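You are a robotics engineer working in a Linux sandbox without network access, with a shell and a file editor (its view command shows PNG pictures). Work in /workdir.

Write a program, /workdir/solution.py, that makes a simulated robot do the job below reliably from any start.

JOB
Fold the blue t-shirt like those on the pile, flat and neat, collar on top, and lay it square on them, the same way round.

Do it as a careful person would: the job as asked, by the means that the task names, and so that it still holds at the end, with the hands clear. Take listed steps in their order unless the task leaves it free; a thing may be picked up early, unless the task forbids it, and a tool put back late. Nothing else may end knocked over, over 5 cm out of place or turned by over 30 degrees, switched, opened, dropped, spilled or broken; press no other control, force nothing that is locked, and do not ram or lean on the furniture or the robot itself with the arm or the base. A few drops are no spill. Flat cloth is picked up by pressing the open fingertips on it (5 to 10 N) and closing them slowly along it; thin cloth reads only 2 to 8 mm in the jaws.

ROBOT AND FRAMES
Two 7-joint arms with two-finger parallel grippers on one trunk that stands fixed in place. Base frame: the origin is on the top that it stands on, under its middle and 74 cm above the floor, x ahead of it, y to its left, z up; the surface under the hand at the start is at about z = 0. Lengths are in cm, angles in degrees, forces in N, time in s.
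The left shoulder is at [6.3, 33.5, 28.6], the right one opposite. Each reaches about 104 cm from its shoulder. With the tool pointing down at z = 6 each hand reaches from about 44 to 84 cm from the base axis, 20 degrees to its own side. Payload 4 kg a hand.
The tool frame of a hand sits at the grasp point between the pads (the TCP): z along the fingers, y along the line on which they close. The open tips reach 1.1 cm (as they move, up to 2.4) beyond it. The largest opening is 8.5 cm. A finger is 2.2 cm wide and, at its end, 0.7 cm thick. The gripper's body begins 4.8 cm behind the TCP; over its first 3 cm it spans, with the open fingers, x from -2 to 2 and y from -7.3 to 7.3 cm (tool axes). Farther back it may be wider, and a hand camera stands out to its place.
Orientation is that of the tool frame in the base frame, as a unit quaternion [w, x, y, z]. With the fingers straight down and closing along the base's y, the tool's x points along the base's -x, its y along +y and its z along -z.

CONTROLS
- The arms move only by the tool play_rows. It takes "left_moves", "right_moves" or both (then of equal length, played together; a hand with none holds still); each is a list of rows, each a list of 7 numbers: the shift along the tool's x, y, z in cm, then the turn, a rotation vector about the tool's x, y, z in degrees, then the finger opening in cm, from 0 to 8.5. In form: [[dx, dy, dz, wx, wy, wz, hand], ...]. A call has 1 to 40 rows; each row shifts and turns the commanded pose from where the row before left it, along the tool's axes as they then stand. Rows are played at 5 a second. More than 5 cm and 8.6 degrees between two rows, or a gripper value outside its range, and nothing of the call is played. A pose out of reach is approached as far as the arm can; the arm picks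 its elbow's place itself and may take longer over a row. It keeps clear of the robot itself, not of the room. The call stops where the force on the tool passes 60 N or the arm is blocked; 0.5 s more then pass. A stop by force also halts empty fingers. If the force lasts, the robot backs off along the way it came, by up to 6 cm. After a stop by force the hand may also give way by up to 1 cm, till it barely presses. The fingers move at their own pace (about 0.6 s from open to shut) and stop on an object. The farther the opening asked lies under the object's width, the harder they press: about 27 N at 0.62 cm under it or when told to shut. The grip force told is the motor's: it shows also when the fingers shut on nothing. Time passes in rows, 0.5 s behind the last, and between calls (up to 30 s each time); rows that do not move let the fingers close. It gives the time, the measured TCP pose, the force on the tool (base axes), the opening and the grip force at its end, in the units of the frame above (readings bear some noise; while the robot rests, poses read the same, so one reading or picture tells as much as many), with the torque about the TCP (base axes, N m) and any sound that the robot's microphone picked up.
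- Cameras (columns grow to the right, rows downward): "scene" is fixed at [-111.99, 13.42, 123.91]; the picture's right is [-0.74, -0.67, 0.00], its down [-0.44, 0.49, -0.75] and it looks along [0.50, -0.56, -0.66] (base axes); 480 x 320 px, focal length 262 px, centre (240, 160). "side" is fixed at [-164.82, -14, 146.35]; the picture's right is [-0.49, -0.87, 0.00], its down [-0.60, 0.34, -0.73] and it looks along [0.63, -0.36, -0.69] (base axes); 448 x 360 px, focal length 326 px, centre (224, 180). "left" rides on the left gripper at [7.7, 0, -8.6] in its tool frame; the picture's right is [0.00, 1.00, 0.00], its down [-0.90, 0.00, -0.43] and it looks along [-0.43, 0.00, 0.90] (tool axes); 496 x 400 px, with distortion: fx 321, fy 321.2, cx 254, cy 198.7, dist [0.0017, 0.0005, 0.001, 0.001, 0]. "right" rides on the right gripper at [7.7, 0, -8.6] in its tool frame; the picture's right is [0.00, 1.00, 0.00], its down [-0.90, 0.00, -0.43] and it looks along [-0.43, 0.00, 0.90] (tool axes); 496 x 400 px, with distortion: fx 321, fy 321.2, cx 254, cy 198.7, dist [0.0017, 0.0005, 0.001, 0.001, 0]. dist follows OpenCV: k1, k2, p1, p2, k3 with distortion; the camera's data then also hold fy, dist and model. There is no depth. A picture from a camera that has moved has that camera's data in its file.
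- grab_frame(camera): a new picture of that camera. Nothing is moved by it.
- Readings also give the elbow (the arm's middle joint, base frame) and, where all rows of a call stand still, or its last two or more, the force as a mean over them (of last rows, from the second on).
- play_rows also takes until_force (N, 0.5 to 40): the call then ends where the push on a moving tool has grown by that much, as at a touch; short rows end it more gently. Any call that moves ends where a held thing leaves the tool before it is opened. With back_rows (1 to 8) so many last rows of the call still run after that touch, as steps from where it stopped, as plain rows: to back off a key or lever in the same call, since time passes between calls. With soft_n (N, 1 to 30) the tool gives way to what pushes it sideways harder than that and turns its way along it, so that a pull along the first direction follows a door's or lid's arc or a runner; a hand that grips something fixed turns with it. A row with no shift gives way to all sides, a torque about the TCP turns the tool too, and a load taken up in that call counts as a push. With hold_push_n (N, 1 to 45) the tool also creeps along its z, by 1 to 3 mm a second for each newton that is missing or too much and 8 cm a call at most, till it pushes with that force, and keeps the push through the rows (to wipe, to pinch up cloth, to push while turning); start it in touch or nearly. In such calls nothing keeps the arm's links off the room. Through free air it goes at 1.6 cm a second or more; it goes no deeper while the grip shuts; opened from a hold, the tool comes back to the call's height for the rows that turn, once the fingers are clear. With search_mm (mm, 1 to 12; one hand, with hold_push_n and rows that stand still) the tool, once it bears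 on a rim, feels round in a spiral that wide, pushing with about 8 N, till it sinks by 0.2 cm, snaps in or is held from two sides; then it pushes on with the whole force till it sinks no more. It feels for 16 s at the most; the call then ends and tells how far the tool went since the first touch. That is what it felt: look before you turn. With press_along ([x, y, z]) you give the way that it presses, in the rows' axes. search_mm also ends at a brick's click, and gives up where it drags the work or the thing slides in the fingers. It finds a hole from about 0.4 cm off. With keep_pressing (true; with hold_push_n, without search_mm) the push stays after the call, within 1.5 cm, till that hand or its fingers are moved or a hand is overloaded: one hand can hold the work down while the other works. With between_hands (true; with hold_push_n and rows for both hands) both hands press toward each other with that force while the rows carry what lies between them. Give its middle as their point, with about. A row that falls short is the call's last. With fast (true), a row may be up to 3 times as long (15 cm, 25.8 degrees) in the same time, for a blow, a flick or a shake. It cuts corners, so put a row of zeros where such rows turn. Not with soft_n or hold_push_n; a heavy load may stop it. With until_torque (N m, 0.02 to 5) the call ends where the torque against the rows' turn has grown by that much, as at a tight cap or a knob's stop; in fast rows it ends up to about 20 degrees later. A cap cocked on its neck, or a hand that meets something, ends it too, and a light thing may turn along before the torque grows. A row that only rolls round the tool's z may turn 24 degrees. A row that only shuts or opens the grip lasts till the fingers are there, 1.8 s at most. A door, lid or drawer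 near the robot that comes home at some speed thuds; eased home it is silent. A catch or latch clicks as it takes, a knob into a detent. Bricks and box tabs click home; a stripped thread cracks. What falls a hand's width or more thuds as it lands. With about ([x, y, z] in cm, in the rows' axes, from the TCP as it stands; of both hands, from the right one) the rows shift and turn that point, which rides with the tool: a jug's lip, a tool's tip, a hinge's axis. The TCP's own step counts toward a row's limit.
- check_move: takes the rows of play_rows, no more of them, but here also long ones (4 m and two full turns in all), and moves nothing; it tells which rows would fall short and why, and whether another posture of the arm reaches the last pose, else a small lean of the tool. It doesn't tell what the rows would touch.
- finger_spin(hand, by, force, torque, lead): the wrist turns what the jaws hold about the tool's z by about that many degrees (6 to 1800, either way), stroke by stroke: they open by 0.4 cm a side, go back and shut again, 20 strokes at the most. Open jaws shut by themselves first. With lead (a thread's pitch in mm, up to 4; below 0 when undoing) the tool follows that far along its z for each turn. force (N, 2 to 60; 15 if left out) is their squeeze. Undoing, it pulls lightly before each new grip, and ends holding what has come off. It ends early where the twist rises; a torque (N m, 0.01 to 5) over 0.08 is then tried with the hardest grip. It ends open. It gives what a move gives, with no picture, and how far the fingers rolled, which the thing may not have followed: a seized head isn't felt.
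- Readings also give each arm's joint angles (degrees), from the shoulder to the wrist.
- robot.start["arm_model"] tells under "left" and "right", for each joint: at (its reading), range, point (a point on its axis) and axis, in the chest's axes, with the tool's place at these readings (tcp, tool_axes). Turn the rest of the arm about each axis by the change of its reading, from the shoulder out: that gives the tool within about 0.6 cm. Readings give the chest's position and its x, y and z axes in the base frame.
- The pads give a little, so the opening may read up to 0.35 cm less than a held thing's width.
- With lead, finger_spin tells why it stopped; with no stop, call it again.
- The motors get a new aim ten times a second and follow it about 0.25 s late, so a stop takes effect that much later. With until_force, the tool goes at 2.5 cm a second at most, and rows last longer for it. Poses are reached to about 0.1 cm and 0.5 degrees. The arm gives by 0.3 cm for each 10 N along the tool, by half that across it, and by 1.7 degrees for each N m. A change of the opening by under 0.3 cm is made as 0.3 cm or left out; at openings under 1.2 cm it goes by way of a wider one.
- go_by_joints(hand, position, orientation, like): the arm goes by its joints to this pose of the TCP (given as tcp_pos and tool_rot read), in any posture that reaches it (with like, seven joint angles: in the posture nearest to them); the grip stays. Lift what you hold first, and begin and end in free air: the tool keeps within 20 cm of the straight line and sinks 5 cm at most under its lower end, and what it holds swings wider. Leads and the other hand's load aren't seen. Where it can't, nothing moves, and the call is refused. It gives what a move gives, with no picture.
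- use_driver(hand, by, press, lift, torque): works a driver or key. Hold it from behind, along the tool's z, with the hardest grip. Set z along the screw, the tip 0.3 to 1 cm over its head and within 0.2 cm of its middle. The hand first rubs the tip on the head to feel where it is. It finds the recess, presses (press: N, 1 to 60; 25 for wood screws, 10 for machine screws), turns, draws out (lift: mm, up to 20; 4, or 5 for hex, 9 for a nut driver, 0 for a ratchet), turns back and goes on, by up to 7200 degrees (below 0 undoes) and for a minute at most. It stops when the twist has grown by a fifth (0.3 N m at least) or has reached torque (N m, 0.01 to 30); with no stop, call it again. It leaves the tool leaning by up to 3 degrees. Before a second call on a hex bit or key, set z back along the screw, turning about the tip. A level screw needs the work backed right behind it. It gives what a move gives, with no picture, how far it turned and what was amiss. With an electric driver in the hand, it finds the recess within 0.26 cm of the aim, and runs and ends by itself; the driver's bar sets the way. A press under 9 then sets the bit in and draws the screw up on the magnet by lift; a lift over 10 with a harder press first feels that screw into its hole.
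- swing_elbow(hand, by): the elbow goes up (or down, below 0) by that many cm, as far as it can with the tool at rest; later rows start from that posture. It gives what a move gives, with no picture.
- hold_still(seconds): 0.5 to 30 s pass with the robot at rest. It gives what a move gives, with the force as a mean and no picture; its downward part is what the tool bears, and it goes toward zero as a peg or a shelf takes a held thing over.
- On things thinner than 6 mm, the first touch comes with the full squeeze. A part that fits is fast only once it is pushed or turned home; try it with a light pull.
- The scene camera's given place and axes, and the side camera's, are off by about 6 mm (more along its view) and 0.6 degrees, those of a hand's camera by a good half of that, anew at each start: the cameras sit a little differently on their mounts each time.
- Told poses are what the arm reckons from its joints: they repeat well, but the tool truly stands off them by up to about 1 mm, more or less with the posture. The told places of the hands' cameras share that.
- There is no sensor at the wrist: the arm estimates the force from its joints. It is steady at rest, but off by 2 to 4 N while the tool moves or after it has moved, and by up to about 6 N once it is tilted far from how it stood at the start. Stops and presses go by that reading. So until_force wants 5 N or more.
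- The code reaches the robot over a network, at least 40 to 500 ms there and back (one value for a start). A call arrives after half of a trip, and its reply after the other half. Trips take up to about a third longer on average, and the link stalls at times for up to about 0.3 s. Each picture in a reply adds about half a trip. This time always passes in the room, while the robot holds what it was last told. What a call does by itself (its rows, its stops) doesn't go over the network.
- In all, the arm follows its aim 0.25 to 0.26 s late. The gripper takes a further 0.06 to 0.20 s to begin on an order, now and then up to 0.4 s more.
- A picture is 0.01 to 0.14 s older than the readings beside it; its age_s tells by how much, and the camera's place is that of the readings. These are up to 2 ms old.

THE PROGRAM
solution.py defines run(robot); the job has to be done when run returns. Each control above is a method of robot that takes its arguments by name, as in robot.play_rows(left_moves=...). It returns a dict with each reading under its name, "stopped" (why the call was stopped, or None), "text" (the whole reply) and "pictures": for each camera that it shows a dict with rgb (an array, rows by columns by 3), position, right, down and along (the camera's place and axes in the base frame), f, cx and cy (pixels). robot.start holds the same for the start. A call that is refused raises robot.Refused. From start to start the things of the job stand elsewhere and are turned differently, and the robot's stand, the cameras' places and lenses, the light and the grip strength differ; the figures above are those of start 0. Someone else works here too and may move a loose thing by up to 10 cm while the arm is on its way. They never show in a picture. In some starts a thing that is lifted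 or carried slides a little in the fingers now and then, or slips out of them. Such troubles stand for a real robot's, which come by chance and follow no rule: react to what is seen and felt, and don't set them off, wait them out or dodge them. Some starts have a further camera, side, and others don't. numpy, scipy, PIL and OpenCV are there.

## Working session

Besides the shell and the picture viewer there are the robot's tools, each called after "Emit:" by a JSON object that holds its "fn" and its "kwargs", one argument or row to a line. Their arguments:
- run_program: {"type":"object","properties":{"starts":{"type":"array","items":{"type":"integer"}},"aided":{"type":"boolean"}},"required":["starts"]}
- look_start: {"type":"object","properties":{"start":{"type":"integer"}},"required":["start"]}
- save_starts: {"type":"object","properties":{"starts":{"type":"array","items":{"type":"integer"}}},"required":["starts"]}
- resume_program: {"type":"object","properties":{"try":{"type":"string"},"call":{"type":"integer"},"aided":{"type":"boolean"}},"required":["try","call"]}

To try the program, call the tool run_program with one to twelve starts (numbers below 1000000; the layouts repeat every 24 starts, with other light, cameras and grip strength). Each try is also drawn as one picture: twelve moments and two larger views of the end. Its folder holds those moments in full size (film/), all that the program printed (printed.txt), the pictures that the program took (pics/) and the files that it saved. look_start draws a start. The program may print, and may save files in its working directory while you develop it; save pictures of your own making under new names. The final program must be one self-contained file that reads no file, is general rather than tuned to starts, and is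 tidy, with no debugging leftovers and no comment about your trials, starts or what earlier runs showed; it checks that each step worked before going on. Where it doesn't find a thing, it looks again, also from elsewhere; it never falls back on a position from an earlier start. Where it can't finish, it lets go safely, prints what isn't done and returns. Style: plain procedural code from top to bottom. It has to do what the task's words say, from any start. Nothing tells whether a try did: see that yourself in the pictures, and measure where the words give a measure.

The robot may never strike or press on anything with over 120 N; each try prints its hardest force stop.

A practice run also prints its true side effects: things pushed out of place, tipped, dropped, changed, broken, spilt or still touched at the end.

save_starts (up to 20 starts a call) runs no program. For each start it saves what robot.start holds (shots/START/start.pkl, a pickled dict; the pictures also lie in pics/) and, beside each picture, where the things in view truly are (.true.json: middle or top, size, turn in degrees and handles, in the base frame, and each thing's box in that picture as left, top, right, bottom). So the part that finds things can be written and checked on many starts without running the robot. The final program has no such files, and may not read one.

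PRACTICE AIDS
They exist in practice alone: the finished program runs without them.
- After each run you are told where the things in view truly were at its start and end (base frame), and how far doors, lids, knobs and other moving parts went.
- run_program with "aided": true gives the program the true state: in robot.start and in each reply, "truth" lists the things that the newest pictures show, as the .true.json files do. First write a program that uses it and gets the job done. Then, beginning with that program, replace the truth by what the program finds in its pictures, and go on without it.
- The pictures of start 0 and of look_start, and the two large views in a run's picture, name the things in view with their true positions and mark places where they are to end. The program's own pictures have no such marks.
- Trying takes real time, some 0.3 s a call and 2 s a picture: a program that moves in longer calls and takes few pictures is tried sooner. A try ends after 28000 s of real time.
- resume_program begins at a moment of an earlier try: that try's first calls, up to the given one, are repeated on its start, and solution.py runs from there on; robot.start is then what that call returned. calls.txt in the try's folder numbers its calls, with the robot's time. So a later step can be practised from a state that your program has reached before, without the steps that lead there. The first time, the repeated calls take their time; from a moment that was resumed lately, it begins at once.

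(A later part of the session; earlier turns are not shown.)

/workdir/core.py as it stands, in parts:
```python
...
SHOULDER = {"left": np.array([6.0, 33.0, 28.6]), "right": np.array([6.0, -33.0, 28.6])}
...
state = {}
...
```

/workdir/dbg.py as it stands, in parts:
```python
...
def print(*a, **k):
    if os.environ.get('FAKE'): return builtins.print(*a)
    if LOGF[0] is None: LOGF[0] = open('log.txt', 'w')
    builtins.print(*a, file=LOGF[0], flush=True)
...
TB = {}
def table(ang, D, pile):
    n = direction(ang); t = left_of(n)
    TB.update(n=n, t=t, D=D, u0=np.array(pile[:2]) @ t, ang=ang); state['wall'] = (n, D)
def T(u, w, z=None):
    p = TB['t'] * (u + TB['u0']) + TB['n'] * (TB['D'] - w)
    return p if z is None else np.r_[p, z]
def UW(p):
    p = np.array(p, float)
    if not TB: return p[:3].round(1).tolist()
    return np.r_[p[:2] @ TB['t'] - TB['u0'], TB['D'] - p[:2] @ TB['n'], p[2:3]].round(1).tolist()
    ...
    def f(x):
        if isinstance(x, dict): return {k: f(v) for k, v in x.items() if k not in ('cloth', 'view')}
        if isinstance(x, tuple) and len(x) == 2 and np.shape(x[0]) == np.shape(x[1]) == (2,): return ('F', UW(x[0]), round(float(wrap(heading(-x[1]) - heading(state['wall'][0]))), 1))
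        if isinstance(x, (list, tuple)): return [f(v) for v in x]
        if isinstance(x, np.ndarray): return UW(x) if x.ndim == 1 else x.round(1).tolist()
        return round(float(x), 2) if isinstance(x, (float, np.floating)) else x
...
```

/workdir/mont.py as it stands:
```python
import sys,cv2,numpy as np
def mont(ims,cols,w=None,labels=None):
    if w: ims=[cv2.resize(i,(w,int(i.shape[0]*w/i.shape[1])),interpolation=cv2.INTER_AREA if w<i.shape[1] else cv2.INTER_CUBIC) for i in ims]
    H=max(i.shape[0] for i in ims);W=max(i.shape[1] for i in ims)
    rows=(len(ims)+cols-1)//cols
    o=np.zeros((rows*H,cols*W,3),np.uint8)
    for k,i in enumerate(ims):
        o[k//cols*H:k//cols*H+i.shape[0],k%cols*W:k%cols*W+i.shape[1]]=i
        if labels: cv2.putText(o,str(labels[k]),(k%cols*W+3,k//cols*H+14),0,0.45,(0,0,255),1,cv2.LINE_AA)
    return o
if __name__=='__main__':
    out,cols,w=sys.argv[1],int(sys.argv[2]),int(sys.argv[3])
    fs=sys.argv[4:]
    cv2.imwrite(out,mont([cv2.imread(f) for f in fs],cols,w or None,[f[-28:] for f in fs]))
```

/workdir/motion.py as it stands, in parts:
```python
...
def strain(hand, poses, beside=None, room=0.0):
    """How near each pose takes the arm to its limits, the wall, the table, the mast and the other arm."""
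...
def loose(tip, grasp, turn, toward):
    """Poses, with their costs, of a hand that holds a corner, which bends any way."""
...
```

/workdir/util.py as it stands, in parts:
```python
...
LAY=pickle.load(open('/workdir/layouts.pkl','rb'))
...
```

```bash
cd /workdir; cat core.py; cat dbg.py var.py dry.py fake.py
```

```text
"""Fold the crumpled blue t-shirt and lay it on the pile of folded ones."""
from itertools import product

import cv2
import numpy as np
from scipy.spatial.distance import cdist
from scipy.spatial.transform import Rotation

HANDS = ("left", "right")
SHOULDER = {"left": np.array([6.0, 33.0, 28.6]), "right": np.array([6.0, -33.0, 28.6])}
UPPER_ARM, FOREARM, HAND_LENGTH = 42.1, 31.4, 31.0
CAMERA_IN_TOOL = np.array([7.7, 0.0, -8.6])
SIGHT_IN_TOOL = np.array([-0.31, 0.0, 0.95])    # the middle of what the fingers leave of the picture
TIP = 2.35          # shut fingertips beyond the TCP
UP = np.array([0.0, 0.0, 1.0])
COLUMN = np.outer([-24, -16, -8, 0], UP)        # an arm's foot, from its shoulder
GIRTH = np.array([7, 8, 9, 10, 11, 12, 11, 10, 9, 8, 7, 7, 7, 7, 7, 5, 4.5])    # room around an arm's points
WALL_ROOM = np.array([9] * 14 + [8, 0, 6])
MAST_ROOM = np.array([12.5] * 9 + [11, 9.5, 9, 9, 9, 9.5, 6.5, 7.5])
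POST_ROOM = np.array([14, 14.5, 14.5, 11, 11.5])    # of the hand's points from the arms' feet
CHANGE = np.array([0.12, 0.12, 0.12, 0.06, 0.06, 0.04])     # weights of a change of pose
SAFE_HEIGHT = 20.0
REACH = 103.8       # of the fingertips from the shoulder
LEVEL = np.zeros(2)
TABLE_DEPTH = 68.0
COLLAR_TO_SUN = 18.0
HALF_BODY = 23.3
PX = 5.0            # pixels per cm in top views

state = {}


class Trouble(Exception):
    """A step did not work."""


class FellShort(Trouble):
    """An arm did not get where it was sent."""


def unit(v):
    v = np.asarray(v, float)
    return v / max(np.linalg.norm(v), 1e-9)


def units(rows):
    return rows / np.maximum(np.linalg.norm(rows, axis=-1, keepdims=True), 1e-9)


def heading(v):
    return np.degrees(np.arctan2(v[1], v[0]))


def direction(degrees):
    return np.array([np.cos(np.radians(degrees)), np.sin(np.radians(degrees))])


def left_of(v):
    return np.array([-v[1], v[0]])


def wrap(degrees):
    return (degrees + 180.0) % 360.0 - 180.0


def from_wall(xy):
    return state["wall"][1] - np.asarray(xy)[..., :2] @ state["wall"][0]


def along_wall(xy):
    return np.asarray(xy)[..., :2] @ left_of(state["wall"][0])


def spot(along, out, *height):
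    """The point so far to the left of the robot, along the wall, and so far out from the wall."""
    normal, distance = state["wall"]
    return np.r_[along * left_of(normal) + (distance - out) * normal, height]


# A shirt's frame is its origin and the direction from its collar down; x runs across it, to the left.

def place(frame, x, y, *height):
    return np.r_[frame[0] - x * left_of(frame[1]) + y * frame[1], height]


def local(frame, xy):
    return (np.asarray(xy)[..., :2] - frame[0]) @ np.c_[-left_of(frame[1]), frame[1]]


# ---------------------------------------------------------------- seeing

def project(cam, points):
    d = np.asarray(points, float) - np.asarray(cam["position"])
    depth = d @ np.asarray(cam["along"])
    safe = np.maximum(depth, 1e-3)
    x, y = d @ np.asarray(cam["right"]) / safe, d @ np.asarray(cam["down"]) / safe
    if cam.get("dist") is not None:
        k1, k2, p1, p2, k3 = cam["dist"]
        r = np.minimum(x * x + y * y, 2.0)
        g = 1 + k1 * r + k2 * r * r + k3 * r ** 3
        x, y = (x * g + 2 * p1 * x * y + p2 * (r + 2 * x * x),
                y * g + p1 * (r + 2 * y * y) + 2 * p2 * x * y)
    uv = np.stack([cam["cx"] + cam["f"] * x, cam["cy"] + cam.get("fy", cam["f"]) * y], -1)
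    uv[depth < 1] = -1000
    return uv


def to_plane(cam, u, v, z):
    rays = (np.outer((u - cam["cx"]) / cam["f"], cam["right"])
            + np.outer((v - cam["cy"]) / cam.get("fy", cam["f"]), cam["down"]) + cam["along"])
    reach = (z - cam["position"][2]) / np.minimum(rays[:, 2:], -1e-3)
    return (np.asarray(cam["position"]) + rays * reach)[:, :2]


def table_colour(rgb):
    pixels = rgb.reshape(-1, 3).astype(float)
    plain = (np.ptp(pixels, axis=1) < 0.35 * pixels[:, 0]) & (pixels[:, 0] > pixels[:, 2]) & (pixels[:, 0] > 70)
    return np.median(pixels[plain], 0) if plain.sum() > 500 else np.array([155.0, 148.0, 130.0])


def colours(rgb):
    """Masks of the shirts' blue and of the yellow print, in a picture whose table is grey."""
    r, g, b = cv2.split(cv2.GaussianBlur(rgb.astype(np.float32), (0, 0), 0.8))
    blue = b - r > 0.2 * (b + r) + 3
    greener = cv2.GaussianBlur(blue * (g - r - 0.38 * (b - r)), (0, 0), 3) > 0.5
    return blue & ~greener, (r - b > 0.25 * (r + b)) & (g > 0.7 * r) & (r > 80)


def top_view(cams, middle, half, z):
    """The plane at height z as seen from above; rows run along the base's x, columns along its y."""
    steps = (np.arange(int(2 * half * PX)) + 0.5) / PX - half
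    x, y = np.meshgrid(middle[0] + steps, middle[1] + steps, indexing="ij")
    points = np.stack([x, y, np.full_like(x, z)], -1)
    rgb, best = np.zeros(x.shape + (3,), np.uint8), np.zeros(x.shape)
    for cam in cams:
        uv = project(cam, points).astype(np.float32)
        free = cv2.remap(cam["free"], uv[..., 0], uv[..., 1], cv2.INTER_NEAREST)
        steep = free * (cam["position"][2] - z) / np.linalg.norm(points - cam["position"], axis=-1)
        take = steep > best
        rgb[take] = cv2.remap(cam["rgb"], uv[..., 0], uv[..., 1], cv2.INTER_LINEAR)[take]
        best = np.maximum(best, steep)
    blue, yellow = colours(rgb)
    seen = best > 0
    return {"rgb": rgb, "seen": seen, "blue": blue & seen, "yellow": yellow & seen,
            "xy": points[..., :2], "origin": points[0, 0, :2]}


def at(view, layer, xy):
    index = np.rint((np.asarray(xy) - view["origin"]) * PX).astype(int)
    index = np.clip(index, 0, layer.shape[0] - 1)
    return layer[index[..., 0], index[..., 1]]


def disc(radius):
    size = 2 * int(round(radius * PX)) + 1
    return cv2.getStructuringElement(cv2.MORPH_ELLIPSE, (size, size))


def blobs(mask, least_area):
    """Filled connected pieces of a mask, the largest first."""
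    contours, _ = cv2.findContours(mask.astype(np.uint8), cv2.RETR_EXTERNAL, cv2.CHAIN_APPROX_NONE)
    found = []
    for contour in sorted(contours, key=cv2.contourArea, reverse=True):
        if cv2.contourArea(contour) >= least_area * PX * PX:
            found.append(cv2.drawContours(np.zeros(mask.shape, np.uint8), [contour], -1, 1, -1) > 0)
    return found


def outline(view, mask, spacing=0.25):
    """A blob's rim as evenly spaced points, counter-clockwise, and which of them are truly its rim."""
    contours, _ = cv2.findContours(mask.astype(np.uint8), cv2.RETR_EXTERNAL, cv2.CHAIN_APPROX_NONE)
    rim = max(contours, key=cv2.contourArea)[:, 0, ::-1] / PX + view["origin"]
    rim = (np.roll(rim, 1, 0) + rim + np.roll(rim, -1, 0)) / 3
    if np.sum(rim[:, 0] * np.roll(rim[:, 1], -1) - rim[:, 1] * np.roll(rim[:, 0], -1)) < 0:
        rim = rim[::-1]
    closed = np.vstack([rim, rim[:1]])
    length = np.r_[0, np.cumsum(np.linalg.norm(np.diff(closed, axis=0), axis=1))]
    marks = np.arange(0, length[-1], spacing)
    rim = np.c_[np.interp(marks, length, closed[:, 0]), np.interp(marks, length, closed[:, 1])]
    inner = cv2.erode(view["seen"].astype(np.uint8), disc(0.6), borderValue=0)
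    return rim, at(view, inner, rim) > 0


def fit_line(points):
    middle = points.mean(0)
    _, spread, axes = np.linalg.svd(points - middle, full_matrices=False)
    along = axes[0] * np.sign(axes[0] @ (points[-1] - points[0]) + 1e-9)
    return middle, along, spread[1] / np.sqrt(len(points))


def square_corners(rim, real, arm=7.0, slack=16.0, rough=0.16):
    """Convex corners of about a right angle with two straight edges."""
    n, k = len(rim), int(arm / 0.25)
    back, ahead = np.roll(rim, k, 0) - rim, np.roll(rim, -k, 0) - rim
    angle = np.degrees(np.arctan2(ahead[:, 0] * back[:, 1] - ahead[:, 1] * back[:, 0],
                                  (ahead * back).sum(1))) % 360
    found = []
    for i in np.nonzero(angle < 125)[0]:
        near = np.arange(i - k, i + k + 1) % n
        if angle[i] > angle[near[k // 2:-(k // 2)]].min() or not real[near].all():
            continue
        p, a, rough_a = fit_line(rim[near[k - 3::-1]])
        q, b, rough_b = fit_line(rim[near[k + 3:]])
        spread = np.degrees(np.arccos(np.clip(a @ b, -1, 1)))
        if abs(spread - 90) < slack and max(rough_a, rough_b) < rough:
            tip = p + a * np.linalg.solve(np.c_[a, -b], q - p)[0]
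            found.append({"tip": tip, "back": a, "ahead": b, "index": i,
                          "flaw": abs(spread - 90) / slack + (rough_a + rough_b) / rough})
    return found


def find_wall(cams):
    """The wall's foot: a thin dark line with plain, light surfaces on both sides."""
    points, weights = [], []
    for cam in cams:
        rgb = cv2.GaussianBlur(cam["rgb"].astype(np.float32), (0, 0), 1.2)
        grey = rgb.mean(2)
        closed = cv2.morphologyEx(grey, cv2.MORPH_CLOSE, np.ones((15, 15), np.uint8))
        plain = ((rgb.max(2) - rgb.min(2) < 0.26 * rgb.max(2)) & (closed > 0.6 * np.median(grey))
                 & (rgb[..., 2] < 1.28 * rgb[..., 0]))
        plain = cv2.erode(plain.astype(np.uint8) & cam["free"], np.ones((21, 21), np.uint8))
        depth = 1 - grey / np.maximum(closed, 1)
        v, u = np.nonzero((depth > 0.06) & (plain > 0))
        points.append(to_plane(cam, u, v, 0.0))
        weights.append(np.minimum(depth[v, u], 0.25))
    points, weights = np.vstack(points), np.concatenate(weights)
    best = (0.0, 0.0, 0.0)
    for angle in np.arange(-90, 90, 0.5):
        votes, edges = np.histogram(points @ direction(angle), np.arange(20, 110, 0.25), weights=weights)
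        votes = np.convolve(votes, np.ones(3), "same")
        if votes.max() > best[0]:
            best = (votes.max(), angle, edges[votes.argmax()] + 0.125)
    return (direction(best[1]), best[2]) if best[0] > 25 else None


def find_prints(view):
    """Frames of the prints in view, with the cloth around each: a sun, with lettering below it."""
    found = []
    for cloth in blobs(view["blue"], 300):
        inner = cv2.erode(cloth.astype(np.uint8), disc(1.0)) > 0
        discs = cv2.morphologyEx((view["yellow"] & inner).astype(np.uint8), cv2.MORPH_OPEN, disc(0.8))
        for sun in blobs(discs, 6):
            centre = view["xy"][sun].mean(0)
            away = np.linalg.norm(view["xy"] - centre, axis=-1)
            ring = inner & view["seen"] & (away > 5.4) & (away < 12.5)
            red = view["rgb"][..., 0]
            letters = view["xy"][ring & ~view["yellow"] & (red > 1.5 * np.median(red[ring]))]
            if len(letters) > 6 * PX * PX:
                middle, along, _ = fit_line(letters)
                down = left_of(along) * np.sign(left_of(along) @ (middle - centre))
                found.append(((centre, down), cloth))
    return found


def edge_line(along, across):
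    """Offset and slope of a straight edge, from points of which a few may stray."""
    if len(along) < 24:
        return None
    half = len(along) // 2
    order = np.argsort(along)
    a, b = order[:half], order[-half:]
    slope = np.median((across[b] - across[a]) / np.maximum(along[b] - along[a], 1e-3))
    return np.median(across - slope * along), slope


def collar_height(x, y):
    """Where the collar's two tips lie along a shirt, from rim points in its print's frame."""
    tips = [y[(side * x > 3) & (side * x < 11) & (y < -10) & (y > -25)] for side in (-1, 1)]
    return None if min(map(len, tips)) < 12 else np.mean([tip.min() for tip in tips])


def folded_shape(view, frame, cloth):
    """Frame at the collar, width and length of a folded shirt that is seen whole."""
    rim, real = outline(view, cloth)
    for _ in range(2):
        x, y = local(frame, rim[real]).T
        near = (np.abs(x) < 10) & (y > 9) & (y < 25)
        end = edge_line(x[near], y[near])
        if end is None:
            return None
        frame = (frame[0], direction(heading(frame[1]) + np.degrees(np.arctan(end[1]))))
    x, y = local(frame, rim[real]).T
    sides = [x[(side * x > 8) & (side * x < 19) & (y > -10) & (y < end[0] - 3)] for side in (-1, 1)]
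    collar = collar_height(x, y)
    if collar is None or min(map(len, sides)) < 40:
        return None
    right, left = map(np.median, sides)
    return {"frame": (place(frame, (left + right) / 2, collar), frame[1]), "sun": frame[0],
            "width": left - right, "length": end[0] - collar}


import time, builtins, traceback, sys
LOGF = [None]
def print(*a, **k):
    if os.environ.get('FAKE'): return builtins.print(*a)
    if LOGF[0] is None: LOGF[0] = open('log.txt', 'w')
    builtins.print(*a, file=LOGF[0], flush=True)
def guarded(f):
    def g(robot):
        try: f(robot)
        except Exception as e:
            print(traceback.format_exc()); builtins.print('EXC', repr(e)[:150])
    return g
T0 = time.time()
TB = {}
def table(ang, D, pile):
    n = direction(ang); t = left_of(n)
    TB.update(n=n, t=t, D=D, u0=np.array(pile[:2]) @ t, ang=ang); state['wall'] = (n, D)
def T(u, w, z=None):
    p = TB['t'] * (u + TB['u0']) + TB['n'] * (TB['D'] - w)
    return p if z is None else np.r_[p, z]
def UW(p):
    p = np.array(p, float)
    if not TB: return p[:3].round(1).tolist()
    return np.r_[p[:2] @ TB['t'] - TB['u0'], TB['D'] - p[:2] @ TB['n'], p[2:3]].round(1).tolist()
def log(tag):
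    r = state['reply']
    print(f"[{time.time()-T0:.0f}s t={r.get('t')}] {tag}", r['stopped'] or '', *[f"{h[0]}:{UW(r[h+'_tcp_pos'])} {state['pose'][h][3:].round().astype(int).tolist()} Fz{r[h+'_ft_force'][2]} o{r[h+'_opening']}" for h in HANDS], *[f'{k}: {v}' for k, v in r.items() if 'reach' in k or 'sound' in k or 'short' in k or 'clear' in k], flush=True)
    print('      J', *[f"{np.round(r[h+'_joint angles']).astype(int).tolist()} dE{np.linalg.norm(arm_joints(h,state['pose'][h][None])[0][0]-r[h+'_elbow']):.0f} c{strain(h,state['pose'][h][None],state['pose'][other(h)])[0]:.0f}" for h in HANDS], *[f"{h[0]}err{np.abs(q-r[h+'_joint angles']).max():.0f} w{w:.0f}" for h,(q,w) in state.pop('pred',{}).items()])
def log_truth(r):
    for t in r.get('truth', []):
        if t['name'] == 'blue t-shirt':
            s = f"   own {[UW(c) for c in t['own_corners']]} neck {UW(t['neck'])} open {t['lies_open']} top {t['top_z']}"
            if s != state.get('tr'): print(s); state['tr'] = s
def begin(robot):
    state.update(robot=robot, pose={}, opening={}, grip={}, white={})
    note(robot.start)
    state['grip'] = {h: (0.0 if state['opening'][h] < 1.5 else min(8.5, state['opening'][h])) for h in HANDS}
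def snap(*cams):
    for c in cams:
        try: picture(c)
        except state['robot'].Refused: pass
def hold(s):
    note(state['robot'].hold_still(seconds=s)); log('hold')

def log_plan(ways, choices):
    for h in choices:
        c = [strain(h, p[None], q)[0] for p, q in zip(ways[h], ways[other(h)])]
        if max(c) > 8 or VERBOSE: print('   plan', h, np.round(c).astype(int).tolist(), 'worst', UW(ways[h][int(np.argmax(c))]), ways[h][int(np.argmax(c))][3:].round())
VERBOSE = False

import pickle, os
NK = [0]
def keep(cam):
    NK[0] += 1
    pickle.dump((cam, dict(state['pose']), state.get('wall')), open(f'cam{NK[0]:02d}.pkl', 'wb'))
    print('   cam', NK[0])
def truth_table(robot):
    tr = robot.start.get('truth')
    if not tr: return
    pile = max((t for t in tr if t['name'].startswith('folded')), key=lambda t: t['centre'][2], default=None)
    if pile: print('   true pile', UW(pile['centre']), pile['yaw'] + 90 - TB['ang'])
def anchor(xy):
    w = state['wall']; table(heading(w[0]), w[1], xy); state['wall'] = w
    print('   R', UW(SHOULDER['right']), 'pole', UW([0, 0]), 'L', UW(SHOULDER['left']))
def film(*cams):
    for c in cams or ('scene',):
        try: log_truth(state['robot'].grab_frame(camera=c))
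        except state['robot'].Refused: pass
def show(tag, *xs):
    def f(x):
        if isinstance(x, dict): return {k: f(v) for k, v in x.items() if k not in ('cloth', 'view')}
        if isinstance(x, tuple) and len(x) == 2 and np.shape(x[0]) == np.shape(x[1]) == (2,): return ('F', UW(x[0]), round(float(wrap(heading(-x[1]) - heading(state['wall'][0]))), 1))
        if isinstance(x, (list, tuple)): return [f(v) for v in x]
        if isinstance(x, np.ndarray): return UW(x) if x.ndim == 1 else x.round(1).tolist()
        return round(float(x), 2) if isinstance(x, (float, np.floating)) else x
    print('   *', tag, *[f(x) for x in xs], flush=True)

def predict(steps, first):
    state['pred'] = {}
    if not state.get('wall'): return
    for h, poses in steps.items():
        q = np.array([state['reply'][h + '_joint angles']], float); w = 99
        for p in poses[first:first + 40]:
            q = follow(h, q, p); w = min(w, from_wall(linkage(h, q)[0][0, 3]))
        state['pred'][h] = q[0], w
# var.py "defaults" 29:"half=2" 30:"..."  -> opt.py, solution.py
import sys,pickle,os,numpy as np
D=eval('dict(%s)'%sys.argv[1]);T={}
for a in sys.argv[2:]:
    s,v=a.split(':',1);p=pickle.load(open(f'shots/{s}/start.pkl','rb'))['pictures']['scene']['position']
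    T[tuple(np.round(p,1).tolist())]=eval('dict(%s)'%v)
open('opt.py','w').write(f'''
class V: pass
def pick_variant(robot):
    d = dict({D!r}); d.update({T!r}.get(tuple(np.round(robot.start['pictures']['scene']['position'], 1).tolist()), {{}}))
    for k, v in d.items(): setattr(V, k, v)
    print('variant', d, os.getcwd())
''')
os.system('./mk.sh opt.py job.py')
# kinematic dry run with perception replaced by the truth: dry.py [-v] N...
import os,sys;os.environ['FAKE']='1'
import numpy as np,solution as S,fake,time
from util import *
V='-v' in sys.argv
if not V:
    S.log=lambda tag:None;S.predict=lambda *a:None;S.log_plan=lambda *a:None;S.print=lambda *a,**k:print(*a) if 'Traceback' in str(a[0]) else None
    S.show=lambda tag,*a:print('*',tag,np.round(a[0]),end=' ') if tag in('centre','shift','wait') else None
S.keep=lambda c:None
for n in [int(a) for a in sys.argv[1:] if a!='-v']:
    print('\n=====',n,'AB'[int(LAY[n%24]['a']>20)]);S.TB.clear();S.state.clear();f=fake.Fake(n);t0=time.time()
    tr=f.start['truth'];sh=[t for t in tr if t['name']=='blue t-shirt'][0];P=LAY[n%24]['pile'];c=np.array(P['centre'][:2]);d=-S.direction(P['yaw']+90)
    A,B=[np.array(q[:2]) for q in sh['own_corners'][:2]]
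    S.find_prints=lambda v:[((c+1.5*d,d),np.ones(1))]
    S.pile_in=lambda *a:{'frame':(c-17.4*d,d),'sun':c+1.5*d,'width':27.2,'length':35.1}
    e=S.unit(B-A);m=-S.left_of(e)
    K=[{'tip':A,'back':e,'ahead':m,'flaw':.3},{'tip':B,'back':-e,'ahead':m,'flaw':.3}]
    S.corners_in=lambda *a:K
    S.unfolded_cloth=lambda v:[np.linalg.norm(v['xy']-sh['centre'][:2],axis=-1)<10]
    def shape(l,r):
        return np.array([(x,36) for x in np.arange(-r,l,.25)]+[(x,y) for x in(l,-r) for y in np.arange(5,36,.25)]+[(x,max(0,abs(x)-7)*.4) for x in np.arange(-r,l,.25)])
    def pf(view,near,folded=True):
        return (near,-S.state['wall'][0]),shape(23.3,23.3)-[0,18]
    S.print_frame=pf
    pr=f.play_rows
    def play(**k):
        if 'until_force' in k:
            k.pop('until_force')
            for h in k: k[h]=k[h][:16]
        return pr(**k)
    f.play_rows=play
    S.run(f);print('\n sim t',round(f.t),'postures',f.np,'cpu',round(time.time()-t0))
# kinematic stand-in for the robot: pseudo-inverse arms; reports limits, wall and arm-arm nearness
import sys,json,numpy as np,importlib
from util import *
from scipy.spatial.transform import Rotation as R
from scipy.spatial.distance import cdist
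import solution as S
H=('left','right')
class Fake:
    class Refused(Exception): pass
    def __init__(s,n):
        s.start=start(n);tr=[]
        for c in ('scene','side','left','right'):
            try: tr+=json.load(open(f'shots/{n}/pics/000_{c}.true.json'))['things']
            except Exception: pass
        s.start['truth']=tr;s.r=dict(s.start);s.t=0;s.n=0;s.np=0
    def pts(s,h,r):
        P,tcp,ax,_=S.linkage(h,np.array([r[h+'_joint angles']]));P=P[0];tcp=tcp[0];ax=ax[0]
        return np.vstack([np.linspace(P[1]*[1,1,0],P[1],4),np.linspace(P[1],P[3],8),np.linspace(P[3],P[5],6),np.linspace(P[5],tcp-7*ax[:,2],5),tcp+ax@S.CAMERA_IN_TOOL]),tcp,ax
    def play_rows(s,fast=False,**k):
        r=dict(s.r);n=max(len(k.get(h+'_moves') or []) for h in H);assert n<=40;s.n+=1;bad={}
        def flag(key,v):
            if v>.3: bad[key]=max(bad.get(key,0),round(float(v),1))
        for i in range(n):
            for h in H:
                rows=k.get(h+'_moves')
                if not rows: continue
                x=rows[i];m=3 if fast else 1
                p=np.array(r[h+'_tcp_pos'],float);q=R.from_quat(np.roll(r[h+'_tool_rot'],-1))
                assert np.linalg.norm(x[:3])<=5*m and np.linalg.norm(x[3:6])<=8.6*m and 0<=x[6]<=8.5,x
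                p=p+q.apply(x[:3]);q=q*R.from_rotvec(x[3:6],degrees=True)
                r[h+'_tcp_pos']=p.tolist();r[h+'_tool_rot']=np.roll(q.as_quat(),1).tolist();r[h+'_opening']=max(.36,x[6])
                pose=S.pose_of(p,q,0);a=np.array([r[h+'_joint angles']],float)
                for _ in range(2): a=S.follow(h,a,pose)
                r[h+'_joint angles']=a[0].tolist();P,tcp,ax=s.pts(h,r);r[h+'_elbow']=P[11].tolist()
                lo,hi=np.transpose(s.start['arm_model'][h]['range'])
                for jn,v in enumerate(np.maximum(lo-a[0],a[0]-hi)): flag(f'{h[0]}q{jn+1}',v)
                flag(h[0]+'miss',np.linalg.norm(tcp-p)-.5)
                if S.state.get('wall'): flag(h[0]+'wall',9-S.from_wall(P[:-1]).min());flag(h[0]+'cam',5-S.from_wall(P[-1]))
                flag(h[0]+'mast',8-np.linalg.norm(P[:,:2],axis=1).min())
            flag('arms',12-cdist(s.pts('left',r)[0][:-1],s.pts('right',r)[0][:-1]).min())
        if bad:
            import traceback;st=[f.name for f in traceback.extract_stack() if f.filename.endswith('solution.py')]
            print('\n   !!','>'.join(x for x in st[2:] if x not in('travel','play')),bad,end=' ')
        s.t+=n*.2+.7;r['t']=round(s.t,1);s.r=r;return r
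    def go_by_joints(s,hand,like,**k):
        s.r=dict(s.r);s.r[hand+'_joint angles']=like;s.r[hand+'_elbow']=s.pts(hand,s.r)[0][11].tolist();s.t+=4;s.np+=1;return s.r
    def swing_elbow(s,hand,by):
        c=S.postures(hand)[:19];like=c[S.linkage(hand,c)[0][:,3,2].argmax()].tolist();s.np-=1;return s.go_by_joints(hand,like)
    def hold_still(s,seconds): s.t+=seconds;return s.r
    def grab_frame(s,camera):
        if camera not in s.start['pictures']: raise s.Refused()
        return {'pictures':s.start['pictures']}
```

```bash
cd /workdir; cat res.py; ls runs | tail -16; for s in 0 12 13 14 16 19; do echo == $s; grep -E "^\s+\* |R \[|variant" runs/029_start$s/log.txt | cut -c1-220; done
```

```text
# res.py RUN cols which... : rectified hand pictures of all starts of a run; which = cam index (negative from the end) or tag:i
import sys,glob,os,re;from util import *
runs=sorted(glob.glob(f'runs/{sys.argv[1]}_start*'),key=lambda r:int(r.split('start')[1]));cols=int(sys.argv[2]);ims=[];names=[]
only=os.environ.get('S');k=float(os.environ.get('K',4))
for r in runs:
    s=int(r.split('start')[1])
    if only and str(s) not in only.split(','): continue
    log=open(r+'/log.txt').read();fs=sorted(glob.glob(r+'/cam*.pkl'));L=LAY[s%24];fr=tframe(s);o=fr(0,0,0)[:2];t=fr(1,0,0)[:2]-o;n=fr(0,1,0)[:2]-o
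    for w in sys.argv[3:]:
        tag=''
        if w.lstrip('-').isdigit(): f=fs[int(w)-(int(w)>0)]
        else:
            tag,i=w.split(':');m=[x for x in re.finditer(r'\* '+tag+'.*',log)]
            try: m=m[int(i)];f=fs[int(re.findall(r'cam (\d+)',log[:m.start()])[-1])-1]
            except IndexError: f=fs[-1];tag=''
        cam=pickle.load(open(f,'rb'))[0]
        if tag=='end':
            u,wc,a=map(float,re.search(r"\[([-\d.]+), ([-\d.]+)\], ([-\d.]+)\)",m.group()).groups());wc+=17.5
            im=tortho(cam,s,5.2,u-21,u+21,wc-23,wc+23,k*1.6,False);a=np.radians(a)
            P=[(x*14.3*np.cos(a)-y*18.6*np.sin(a)-17.5*np.sin(a)*-1*0,x*14.3*np.sin(a)+y*18.6*np.cos(a)) for x,y in((1,1),(1,-1),(-1,-1),(-1,1))]
            cv2.polylines(im,[np.array([[(21-p[0]+17.5*np.sin(a))*k*1.6,(p[1]+23)*k*1.6] for p in P]).round().astype(np.int32)],True,(0,255,0))
        else:
            u0=12+12*(L['a']<20);im=tortho(cam,s,0.6,u0,u0+70,0,52,k)
        ims.append(im);names.append(f'{s} {os.path.basename(f)[3:5]}')
H=max(i.shape[0] for i in ims);W=max(i.shape[1] for i in ims)
cv2.imwrite('v/a.png',mont([np.pad(i,((0,H-i.shape[0]),(0,W-i.shape[1]),(0,0))) for i in ims],cols,None,names))
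028_start2
028_start3
028_start6
029_start0
029_start11
029_start12
029_start13
029_start14
029_start15
029_start16
029_start18
029_start19
029_start2
029_start3
029_start6
030_start0
== 0
variant {'span': 21.6, 'hang': 72, 'turn': 51, 'low': 1, 'comb': 6, 'gap': 4, 'sun': 17.6, 'over': 0.8, 'inset': 2.8, 'wider': 0.6, 'back': 6, 'lift': 32, 'draw': 0, 'row': 10, 'line': 14, 'jaw': 5.5, 'land': 1.5, 'loop'
   R [50.7, 64.0, 28.6] pole [78.3, 44.9] L [97.4, 17.3, 28.6]
   * pile {'frame': ('F', [0.3, 30.7], 1.1), 'sun': [-0.2, 49.6], 'width': 27.3, 'length': 35.14} 3.94
   * shift 13.38 0.0
   * corners [[[40.1, 61.5], 1.53], [[21.2, 45.3], 0.58], [[57.4, 47.7], 0.49]]
   * corner [-0.2, -0.2]
   * wait 30
   * corner [-1.0, -0.4]
   * centre 44.0
   * open ('F', [43.3, 7.8], -2.2) 19.29 20.37 None
   * pile ('F', [14.6, 32.1], 3.4)
   * shirt ('F', [42.2, 11.8], -2.4) 32.97 1.58 -19.73
   * end ('F', [14.6, 32.1], 3.4)
   * end ('F', [0.3, 31.8], 1.1)
== 12
variant {'span': 21.6, 'hang': 72, 'turn': 51, 'low': 2, 'comb': 6, 'gap': 3, 'sun': 17.6, 'over': 0.8, 'inset': 2.8, 'wider': 0.6, 'back': 6, 'lift': 32, 'draw': 0, 'row': 10, 'line': 14, 'jaw': 5.5, 'land': 0, 'loop': 
   R [51.7, 63.5, 28.6] pole [79.2, 44.4] L [98.3, 16.8, 28.6]
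   * pile {'frame': ('F', [0.3, 30.2], 0.8), 'sun': [-0.1, 49.3], 'width': 27.57, 'length': 35.54} 3.98
   * shift 14.33 0.0
   * corners [[[41.7, 62.1], 1.56], [[22.3, 46.4], 0.54], [[58.6, 47.8], 0.54]]
   * corner [0.1, 0.6]
   * wait 30
   * corner [0.2, 0.4]
   * centre 44.0
   * open ('F', [44.6, 7.5], 0.5) 20.14 18.42 None
   * pile ('F', [15.1, 30.5], 2.1)
   * shirt ('F', [44.1, 12.2], 0.8) 31.26 -1.29 -19.77
   * end ('F', [15.1, 30.5], 2.1)
   * end ('F', [0.3, 30.3], 0.8)
== 13
variant {'span': 21.6, 'hang': 72, 'turn': 51, 'low': 2, 'comb': 6, 'gap': 4, 'sun': 17.6, 'over': 0.8, 'inset': 2.8, 'wider': 0.3, 'back': 6, 'lift': 32, 'draw': 0, 'row': 10, 'line': 14, 'jaw': 5.5, 'land': 3, 'loop': 
   R [51.3, 63.7, 28.6] pole [78.8, 44.6] L [97.9, 17.0, 28.6]
   * pile {'frame': ('F', [-0.3, 24.1], -0.8), 'sun': [-0.1, 43.4], 'width': 27.87, 'length': 35.84} 3.85
   * shift 13.17 0.0
   * corners [[[43.5, 60.8], 1.35], [[22.9, 46.9], 0.34], [[59.0, 45.1], 0.0]]
   * corner [0.1, 0.1]
   * wait 30
   * corner [-0.2, -0.2]
   * centre 44.0
   * open ('F', [45.0, 7.1], 0.6) 18.31 17.09 None
   * pile ('F', [13.9, 24.6], 1.1)
   * shirt ('F', [44.4, 12.5], -0.1) 31.58 0.19 -19.62
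   * end ('F', [13.9, 24.6], 1.1)
   * end ('F', [-0.3, 24.8], -0.8)
== 14
variant {'span': 21.6, 'hang': 72, 'turn': 51, 'low': 3, 'comb': 6, 'gap': 4, 'sun': 17.6, 'over': 0.8, 'inset': 2.8, 'wider': 1, 'back': 6, 'lift': 32, 'draw': 0, 'row': 10, 'line': 14, 'jaw': 5.5, 'land': 1.5, 'loop': 
   R [50.9, 64.0, 28.6] pole [78.5, 44.9] L [97.6, 17.3, 28.6]
   * pile {'frame': ('F', [-0.3, 30.0], -1.0), 'sun': [-0.1, 48.9], 'width': 27.49, 'length': 35.32} 3.93
   * shift 13.96 0.0
   * corners [[[40.4, 63.5], 1.58], [[20.0, 49.0], 0.37], [[56.6, 48.2], 0.67]]
   * corner [-0.1, -0.1]
   * wait 30
   * corner [-0.0, -0.1]
   * centre 44.0
   * open ('F', [46.1, 6.4], 2.3) 20.5 20.1 None
   * pile ('F', [14.4, 29.3], 0.7)
   * shirt ('F', [43.9, 8.6], 0.8) 34.56 -0.41 -18.51
   * end ('F', [14.4, 29.3], 0.7)
   * end ('F', [-0.3, 29.6], -1.0)
== 16
variant {'span': 21.6, 'hang': 72, 'turn': 51, 'low': 4, 'comb': 6, 'gap': 4, 'sun': 17.6, 'over': 0.8, 'inset': 2.8, 'wider': 0.6, 'back': 6, 'lift': 32, 'draw': 0, 'row': 10, 'line': 14, 'jaw': 5.5, 'land': 1.5, 'loop'
   R [51.1, 64.5, 28.6] pole [78.7, 45.4] L [97.8, 17.8, 28.6]
   * pile {'frame': ('F', [-0.4, 23.5], -1.6), 'sun': [-0.0, 42.2], 'width': 27.53, 'length': 35.04} 3.79
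   * shift 12.91 0.0
   * corners [[[44.5, 60.3], 1.26], [[23.4, 47.4], 0.28], [[25.3, 29.0], 2.27], [[59.3, 44.2], 0.6]]
   * corner [0.3, -1.2]
   * wait 15
   * corner [-0.5, -0.4]
   * centre 44.0
   * open ('F', [44.5, 5.1], 0.9) 20.46 19.28 None
   * pile ('F', [13.6, 22.8], 0.0)
   * shirt ('F', [44.8, 4.0], 0.4) 37.68 1.0 -18.75
   * end ('F', [13.6, 22.8], 0.0)
   * end ('F', [-0.4, 23.2], -1.6)
== 19
variant {'span': 21.6, 'hang': 72, 'turn': 51, 'low': 3, 'comb': 6, 'gap': 4, 'sun': 17.6, 'over': 0.8, 'inset': 2.8, 'wider': 0.6, 'back': 4, 'lift': 34, 'draw': 0, 'row': 10, 'line': 14, 'jaw': 5.5, 'land': 0, 'loop': 
   R [50.9, 63.7, 28.6] pole [78.6, 44.9] L [98.0, 17.5, 28.6]
   * pile {'frame': ('F', [-0.0, 26.0], -0.2), 'sun': [-0.1, 44.8], 'width': 27.19, 'length': 34.87} 3.75
   * shift 13.22 0.0
   * corners [[[40.8, 64.2], 1.19], [[20.7, 49.3], 0.39], [[56.9, 49.4], 0.63]]
   * corner [-0.0, 0.6]
   * wait 15
   * corner [-0.5, 0.4]
   * centre 44.0
   * open ('F', [45.3, 7.3], -0.8) 20.09 20.07 None
   * pile ('F', [14.7, 26.3], 2.1)
   * shirt ('F', [44.7, 7.7], -1.1) 36.57 1.26 -19.3
   * end ('F', [14.7, 26.3], 2.1)
   * end ('F', [-0.0, 26.3], -0.2)
```

```bash
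cd /workdir; S=0,12,13,14,16,19 K=3.2 python3 res.py 029 6 shirt:0 end:0
```

```text
(no output)
```

View /workdir/v/a.png

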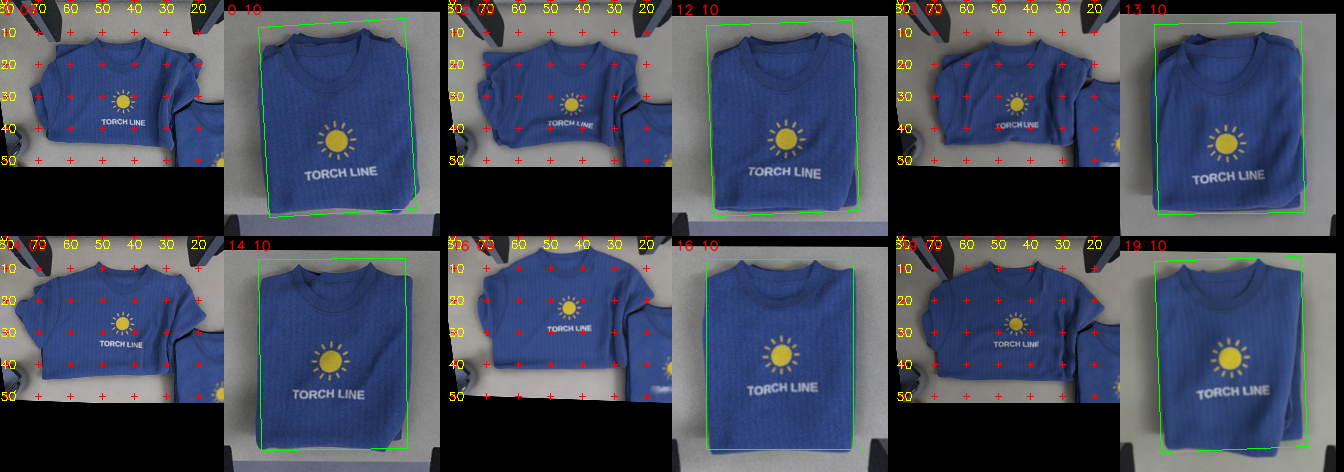

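```bash
cd /workdir; cat util.py | head -60; cat > reachlay.py <<'E'
import os;os.environ['FAKE']='1'
import numpy as np,solution as S,sys
from util import *
for n in map(int,sys.argv[1:]):
    L=LAY[n%24];S.state.clear();S.table(L['a'],L['D'],L['pile']['centre'])
    print(n,'L',S.UW(S.SHOULDER['left']),'mast',S.UW([0,0]),'R',S.UW(S.SHOULDER['right']))
    for c in (44,47,50,53):
        row=[]
        for out,z in ((22,58),(13,72),(8,72),(3,72),(3.5,64.5),(11.4,61),(17,57.5),(28,48.5),(41,34.5),(48.5,25),(50,16),(50,4)):
            tip=S.T(c+21.6,out,z);best=1e9
            for yaw in range(-100,420,45):
                p,k=S.loose(tip,np.r_[0,0,0,0,0,yaw],0,S.LEVEL);p=p[np.abs(p[:,5]-yaw)<20]
                s=S.strain('left',p)+0.0005*(p[:,3]**2+p[:,4]**2)
                if s.min()<best:best=s.min();b=p[s.argmin()]
            row.append('%3.0f(%3.0f,%3.0f)'%(best,b[3:5]@S.TB['t'],-b[3:5]@S.TB['n']))
        print('  ',c,*row)
E
python3 reachlay.py 0 2 6 16
```

```text
import numpy as np,cv2,pickle,json
from mont import mont
def proj(c,P):
    d=np.asarray(P,float)-np.asarray(c['position'])
    z=d@np.asarray(c['along']);x=d@np.asarray(c['right'])/z;y=d@np.asarray(c['down'])/z
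    if 'dist' in c:
        k1,k2,p1,p2,k3=c['dist'];r=x*x+y*y;g=1+k1*r+k2*r*r+k3*r**3
        x,y=x*g+2*p1*x*y+p2*(r+2*x*x),y*g+p1*(r+2*y*y)+2*p2*x*y
    return np.stack([c['cx']+c['f']*x,c['cy']+c.get('fy',c['f'])*y],-1),z
def ortho(c,x0=-40,x1=100,y0=-100,y1=70,s=4,z=0):
    # rows: x from x1 down to x0; cols: y from y1 to y0
    X,Y=np.meshgrid(np.arange(x1,x0,-1/s),np.arange(y1,y0,-1/s),indexing='ij')
    uv,d=proj(c,np.stack([X,Y,np.full_like(X,z)],-1))
    uv[d<1]=-1000
    uv=uv.astype(np.float32)
    return cv2.remap(np.ascontiguousarray(c['rgb'][...,::-1]),uv[...,0],uv[...,1],cv2.INTER_LINEAR)
def grid(im,x0=-40,x1=100,y0=-100,y1=70,s=4,step=20):
    for x in range(int(np.ceil(x0/step))*step,int(x1)+1,step):
        for y in range(int(np.ceil(y0/step))*step,int(y1)+1,step):
            cv2.drawMarker(im,(int((y1-y)*s),int((x1-x)*s)),(0,0,255),0,6)
        cv2.putText(im,str(x),(0,int((x1-x)*s)),0,.35,(0,255,255))
    for y in range(int(np.ceil(y0/step))*step,int(y1)+1,step): cv2.putText(im,str(y),(int((y1-y)*s),10),0,.35,(0,255,255))
    return im
def start(s): return pickle.load(open(f'/workdir/shots/{s}/start.pkl','rb'))
def loadpic(path):
    c=json.load(open(path[:-4]+'.json'));c['rgb']=cv2.imread(path)[...,::-1].copy();return c
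LAY=pickle.load(open('/workdir/layouts.pkl','rb'))
def tframe(s):
    L=LAY[s%24];a=45 if L['a']>20 else 0;D=45 if a else 65
    n=np.array([np.cos(np.radians(a)),np.sin(np.radians(a)),0]);t=np.array([-n[1],n[0],0]);u0=np.array(L['pile']['centre'])@t
    return lambda u,w,z:(np.asarray(u)[...,None]+u0)*t+(D-np.asarray(w)[...,None])*n+[0,0,z]
def tortho(c,s,z=1,u0=-22,u1=90,w0=-3,w1=72,k=8,g=True):
    U,W=np.meshgrid(np.arange(u1,u0,-1/k),np.arange(w0,w1,1/k))
    uv,d=proj(c,tframe(s)(U,W,z));uv[d<1]=-1000;uv=uv.astype(np.float32)
    im=cv2.remap(np.ascontiguousarray(c['rgb'][...,::-1]),uv[...,0],uv[...,1],cv2.INTER_CUBIC)
    if g:
        for u in range(int(np.ceil(u0/10))*10,int(u1)+1,10):
            cv2.putText(im,str(u),(int((u1-u)*k)-8,12),0,.4,(0,255,255))
            for w in range(int(np.ceil(w0/10))*10,int(w1),10): cv2.drawMarker(im,(int((u1-u)*k),int((w-w0)*k)),(0,0,255),0,6)
        for w in range(int(np.ceil(w0/10))*10,int(w1),10): cv2.putText(im,str(w),(0,int((w-w0)*k)+4),0,.4,(0,255,255))
    return im
0 L [98.3, 17.8, 28.6] mast [78.9, 45.2] R [51.2, 64.0, 28.6]
   44   0(-21, -0)  13(-53,-53)   8(-42,-64)   2(-31,-53)   1(-21,-43)   2(-32,-32)   0(-21, -0)   0(-11, 11)   0( 11, 11)   0( 11, 11)   0( -0, 21)   0( -0, 21)
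   47   1(-21, -0)  50(-42,-43)  32(-42,-64)   7(-31,-53)   4(-21,-43)   8(-21,-21)   2(-21, -0)   0(-11, 11)   0( 11, 11)   0( -0, 21)   0( -0, 21)   0( 21, 21)
   50  11(-21, 21) 120(-42,-43)  88(-42,-64)  38(-31,-53)  14(-21,-43)  25(-21,-21)  18(-21,-21)   0(-11, 11)   0( 11, 11)   0( 21, 21)   0( 21, 21)   0( 21, 21)
   53  43(-21, 21) 234(-42,-43) 169(-31,-53) 102(-21,-64)  49(-21,-43)  64(-21, -0)  48(-21,-21)   1(-11, 32)   0( 21, 21)   1( 32, 11)   1( 32, 11)   1( 32, 11)
2 L [102.3, 17.1, 28.6] mast [83.2, 44.7] R [55.6, 63.8, 28.6]
   44   0(-21, -0)   2(-42,-42)   2(-42,-42)   2(-32,-53)   1(-32,-32)   1(-32,-11)   0(-21, -0)   0(-11, 11)   0(  0,  0)   0( 11, 11)   0( 11, 11)   0( 11, 11)
   47   0(-21, -0)  10(-53,-53)   6(-42,-64)   2(-32,-53)   1(-21,-42)   2(-32,-32)   0(-21, -0)   0(-11, 11)   0(-11, 11)   0( 11, 11)   0( -0, 21)   0( -0, 21)
   50   0(-21, -0)  37(-53,-53)  25(-42,-64)   5(-32,-53)   3(-21,-42)   6(-32,-32)   0(-21, -0)   0(-11, 11)   0( 11, 11)   0( -0, 21)   0( -0, 21)   0( 21, 21)
   53   5(-21, 21)  95(-42,-42)  71(-42,-64)  28(-32,-53)  11(-21,-42)  19(-21,-21)  11(-21, -0)   0(-11, 11)   0( 11, 11)   0( 21, 21)   0( 21, 21)   0( 21, 21)
6 L [97.9, 17.5, 28.6] mast [78.9, 45.1] R [51.4, 64.3, 28.6]
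   44   0(-21,  0)  17(-53,-53)  10(-43,-63)   2(-32,-53)   1(-21,-42)   3(-32,-32)   0(-21,  0)   0(-11, 11)   0( 11, 11)   0( 11, 11)   0(  0, 21)   0(  0, 21)
   47   1(-21, 21)  58(-43,-42)  40(-43,-63)  11(-32,-53)   4(-21,-42)   9(-21,-21)   3(-21,  0)   0(-11, 11)   0( 11, 11)   0(  0, 21)   0(  0, 21)   0( 21, 21)
   50  14(-21, 21) 134(-43,-42) 100(-32,-53)  48(-32,-53)  18(-21,-42)  30(-21,-21)  21(-21,-21)   0(-11, 11)   0( 11, 11)   0( 21, 21)   0( 21, 21)   0( 21, 21)
   53  48(-21, 21) 255(-32,-32) 188(-32,-53) 115(-21,-64)  60(-21,-42)  71(-21,  0)  55(-21,-21)   1(-10, 32)   0( 21, 21)   1( 32, 10)   1( 32, 10)   1( 32, 10)
16 L [97.4, 17.8, 28.6] mast [78.3, 45.4] R [50.8, 64.4, 28.6]
   44   0(-21, -0)  20(-53,-53)  12(-42,-64)   2(-32,-53)   1(-21,-42)   3(-32,-32)   0(-21, -0)   0(-11, 11)   0( 11, 11)   0( 11, 11)   0( -0, 21)   0( -0, 21)
   47   2(-21, 21)  64(-42,-42)  44(-42,-64)  13(-32,-53)   4(-21,-42)  10(-21,-21)   5(-21, -0)   0(-11, 11)   0(-11, 11)   0( -0, 21)   0( -0, 21)   0( 21, 21)
   50  18(-21, 21) 147(-42,-42) 106(-32,-53)  54(-32,-53)  20(-21,-42)  34(-21,-21)  23(-21,-21)   0(-11, 11)   0( 11, 11)   0( 21, 21)   0( 21, 21)   0( 21, 21)
   53  56(-21, 21) 269(-32,-53) 200(-32,-53) 119(-21,-64)  65(-21,-42)  77(-21, -0)  61(-21,-21)   1(-11, 32)   0( 21, 21)   1( 42,  0)   1( 32, 11)   1( 32, 11)
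```

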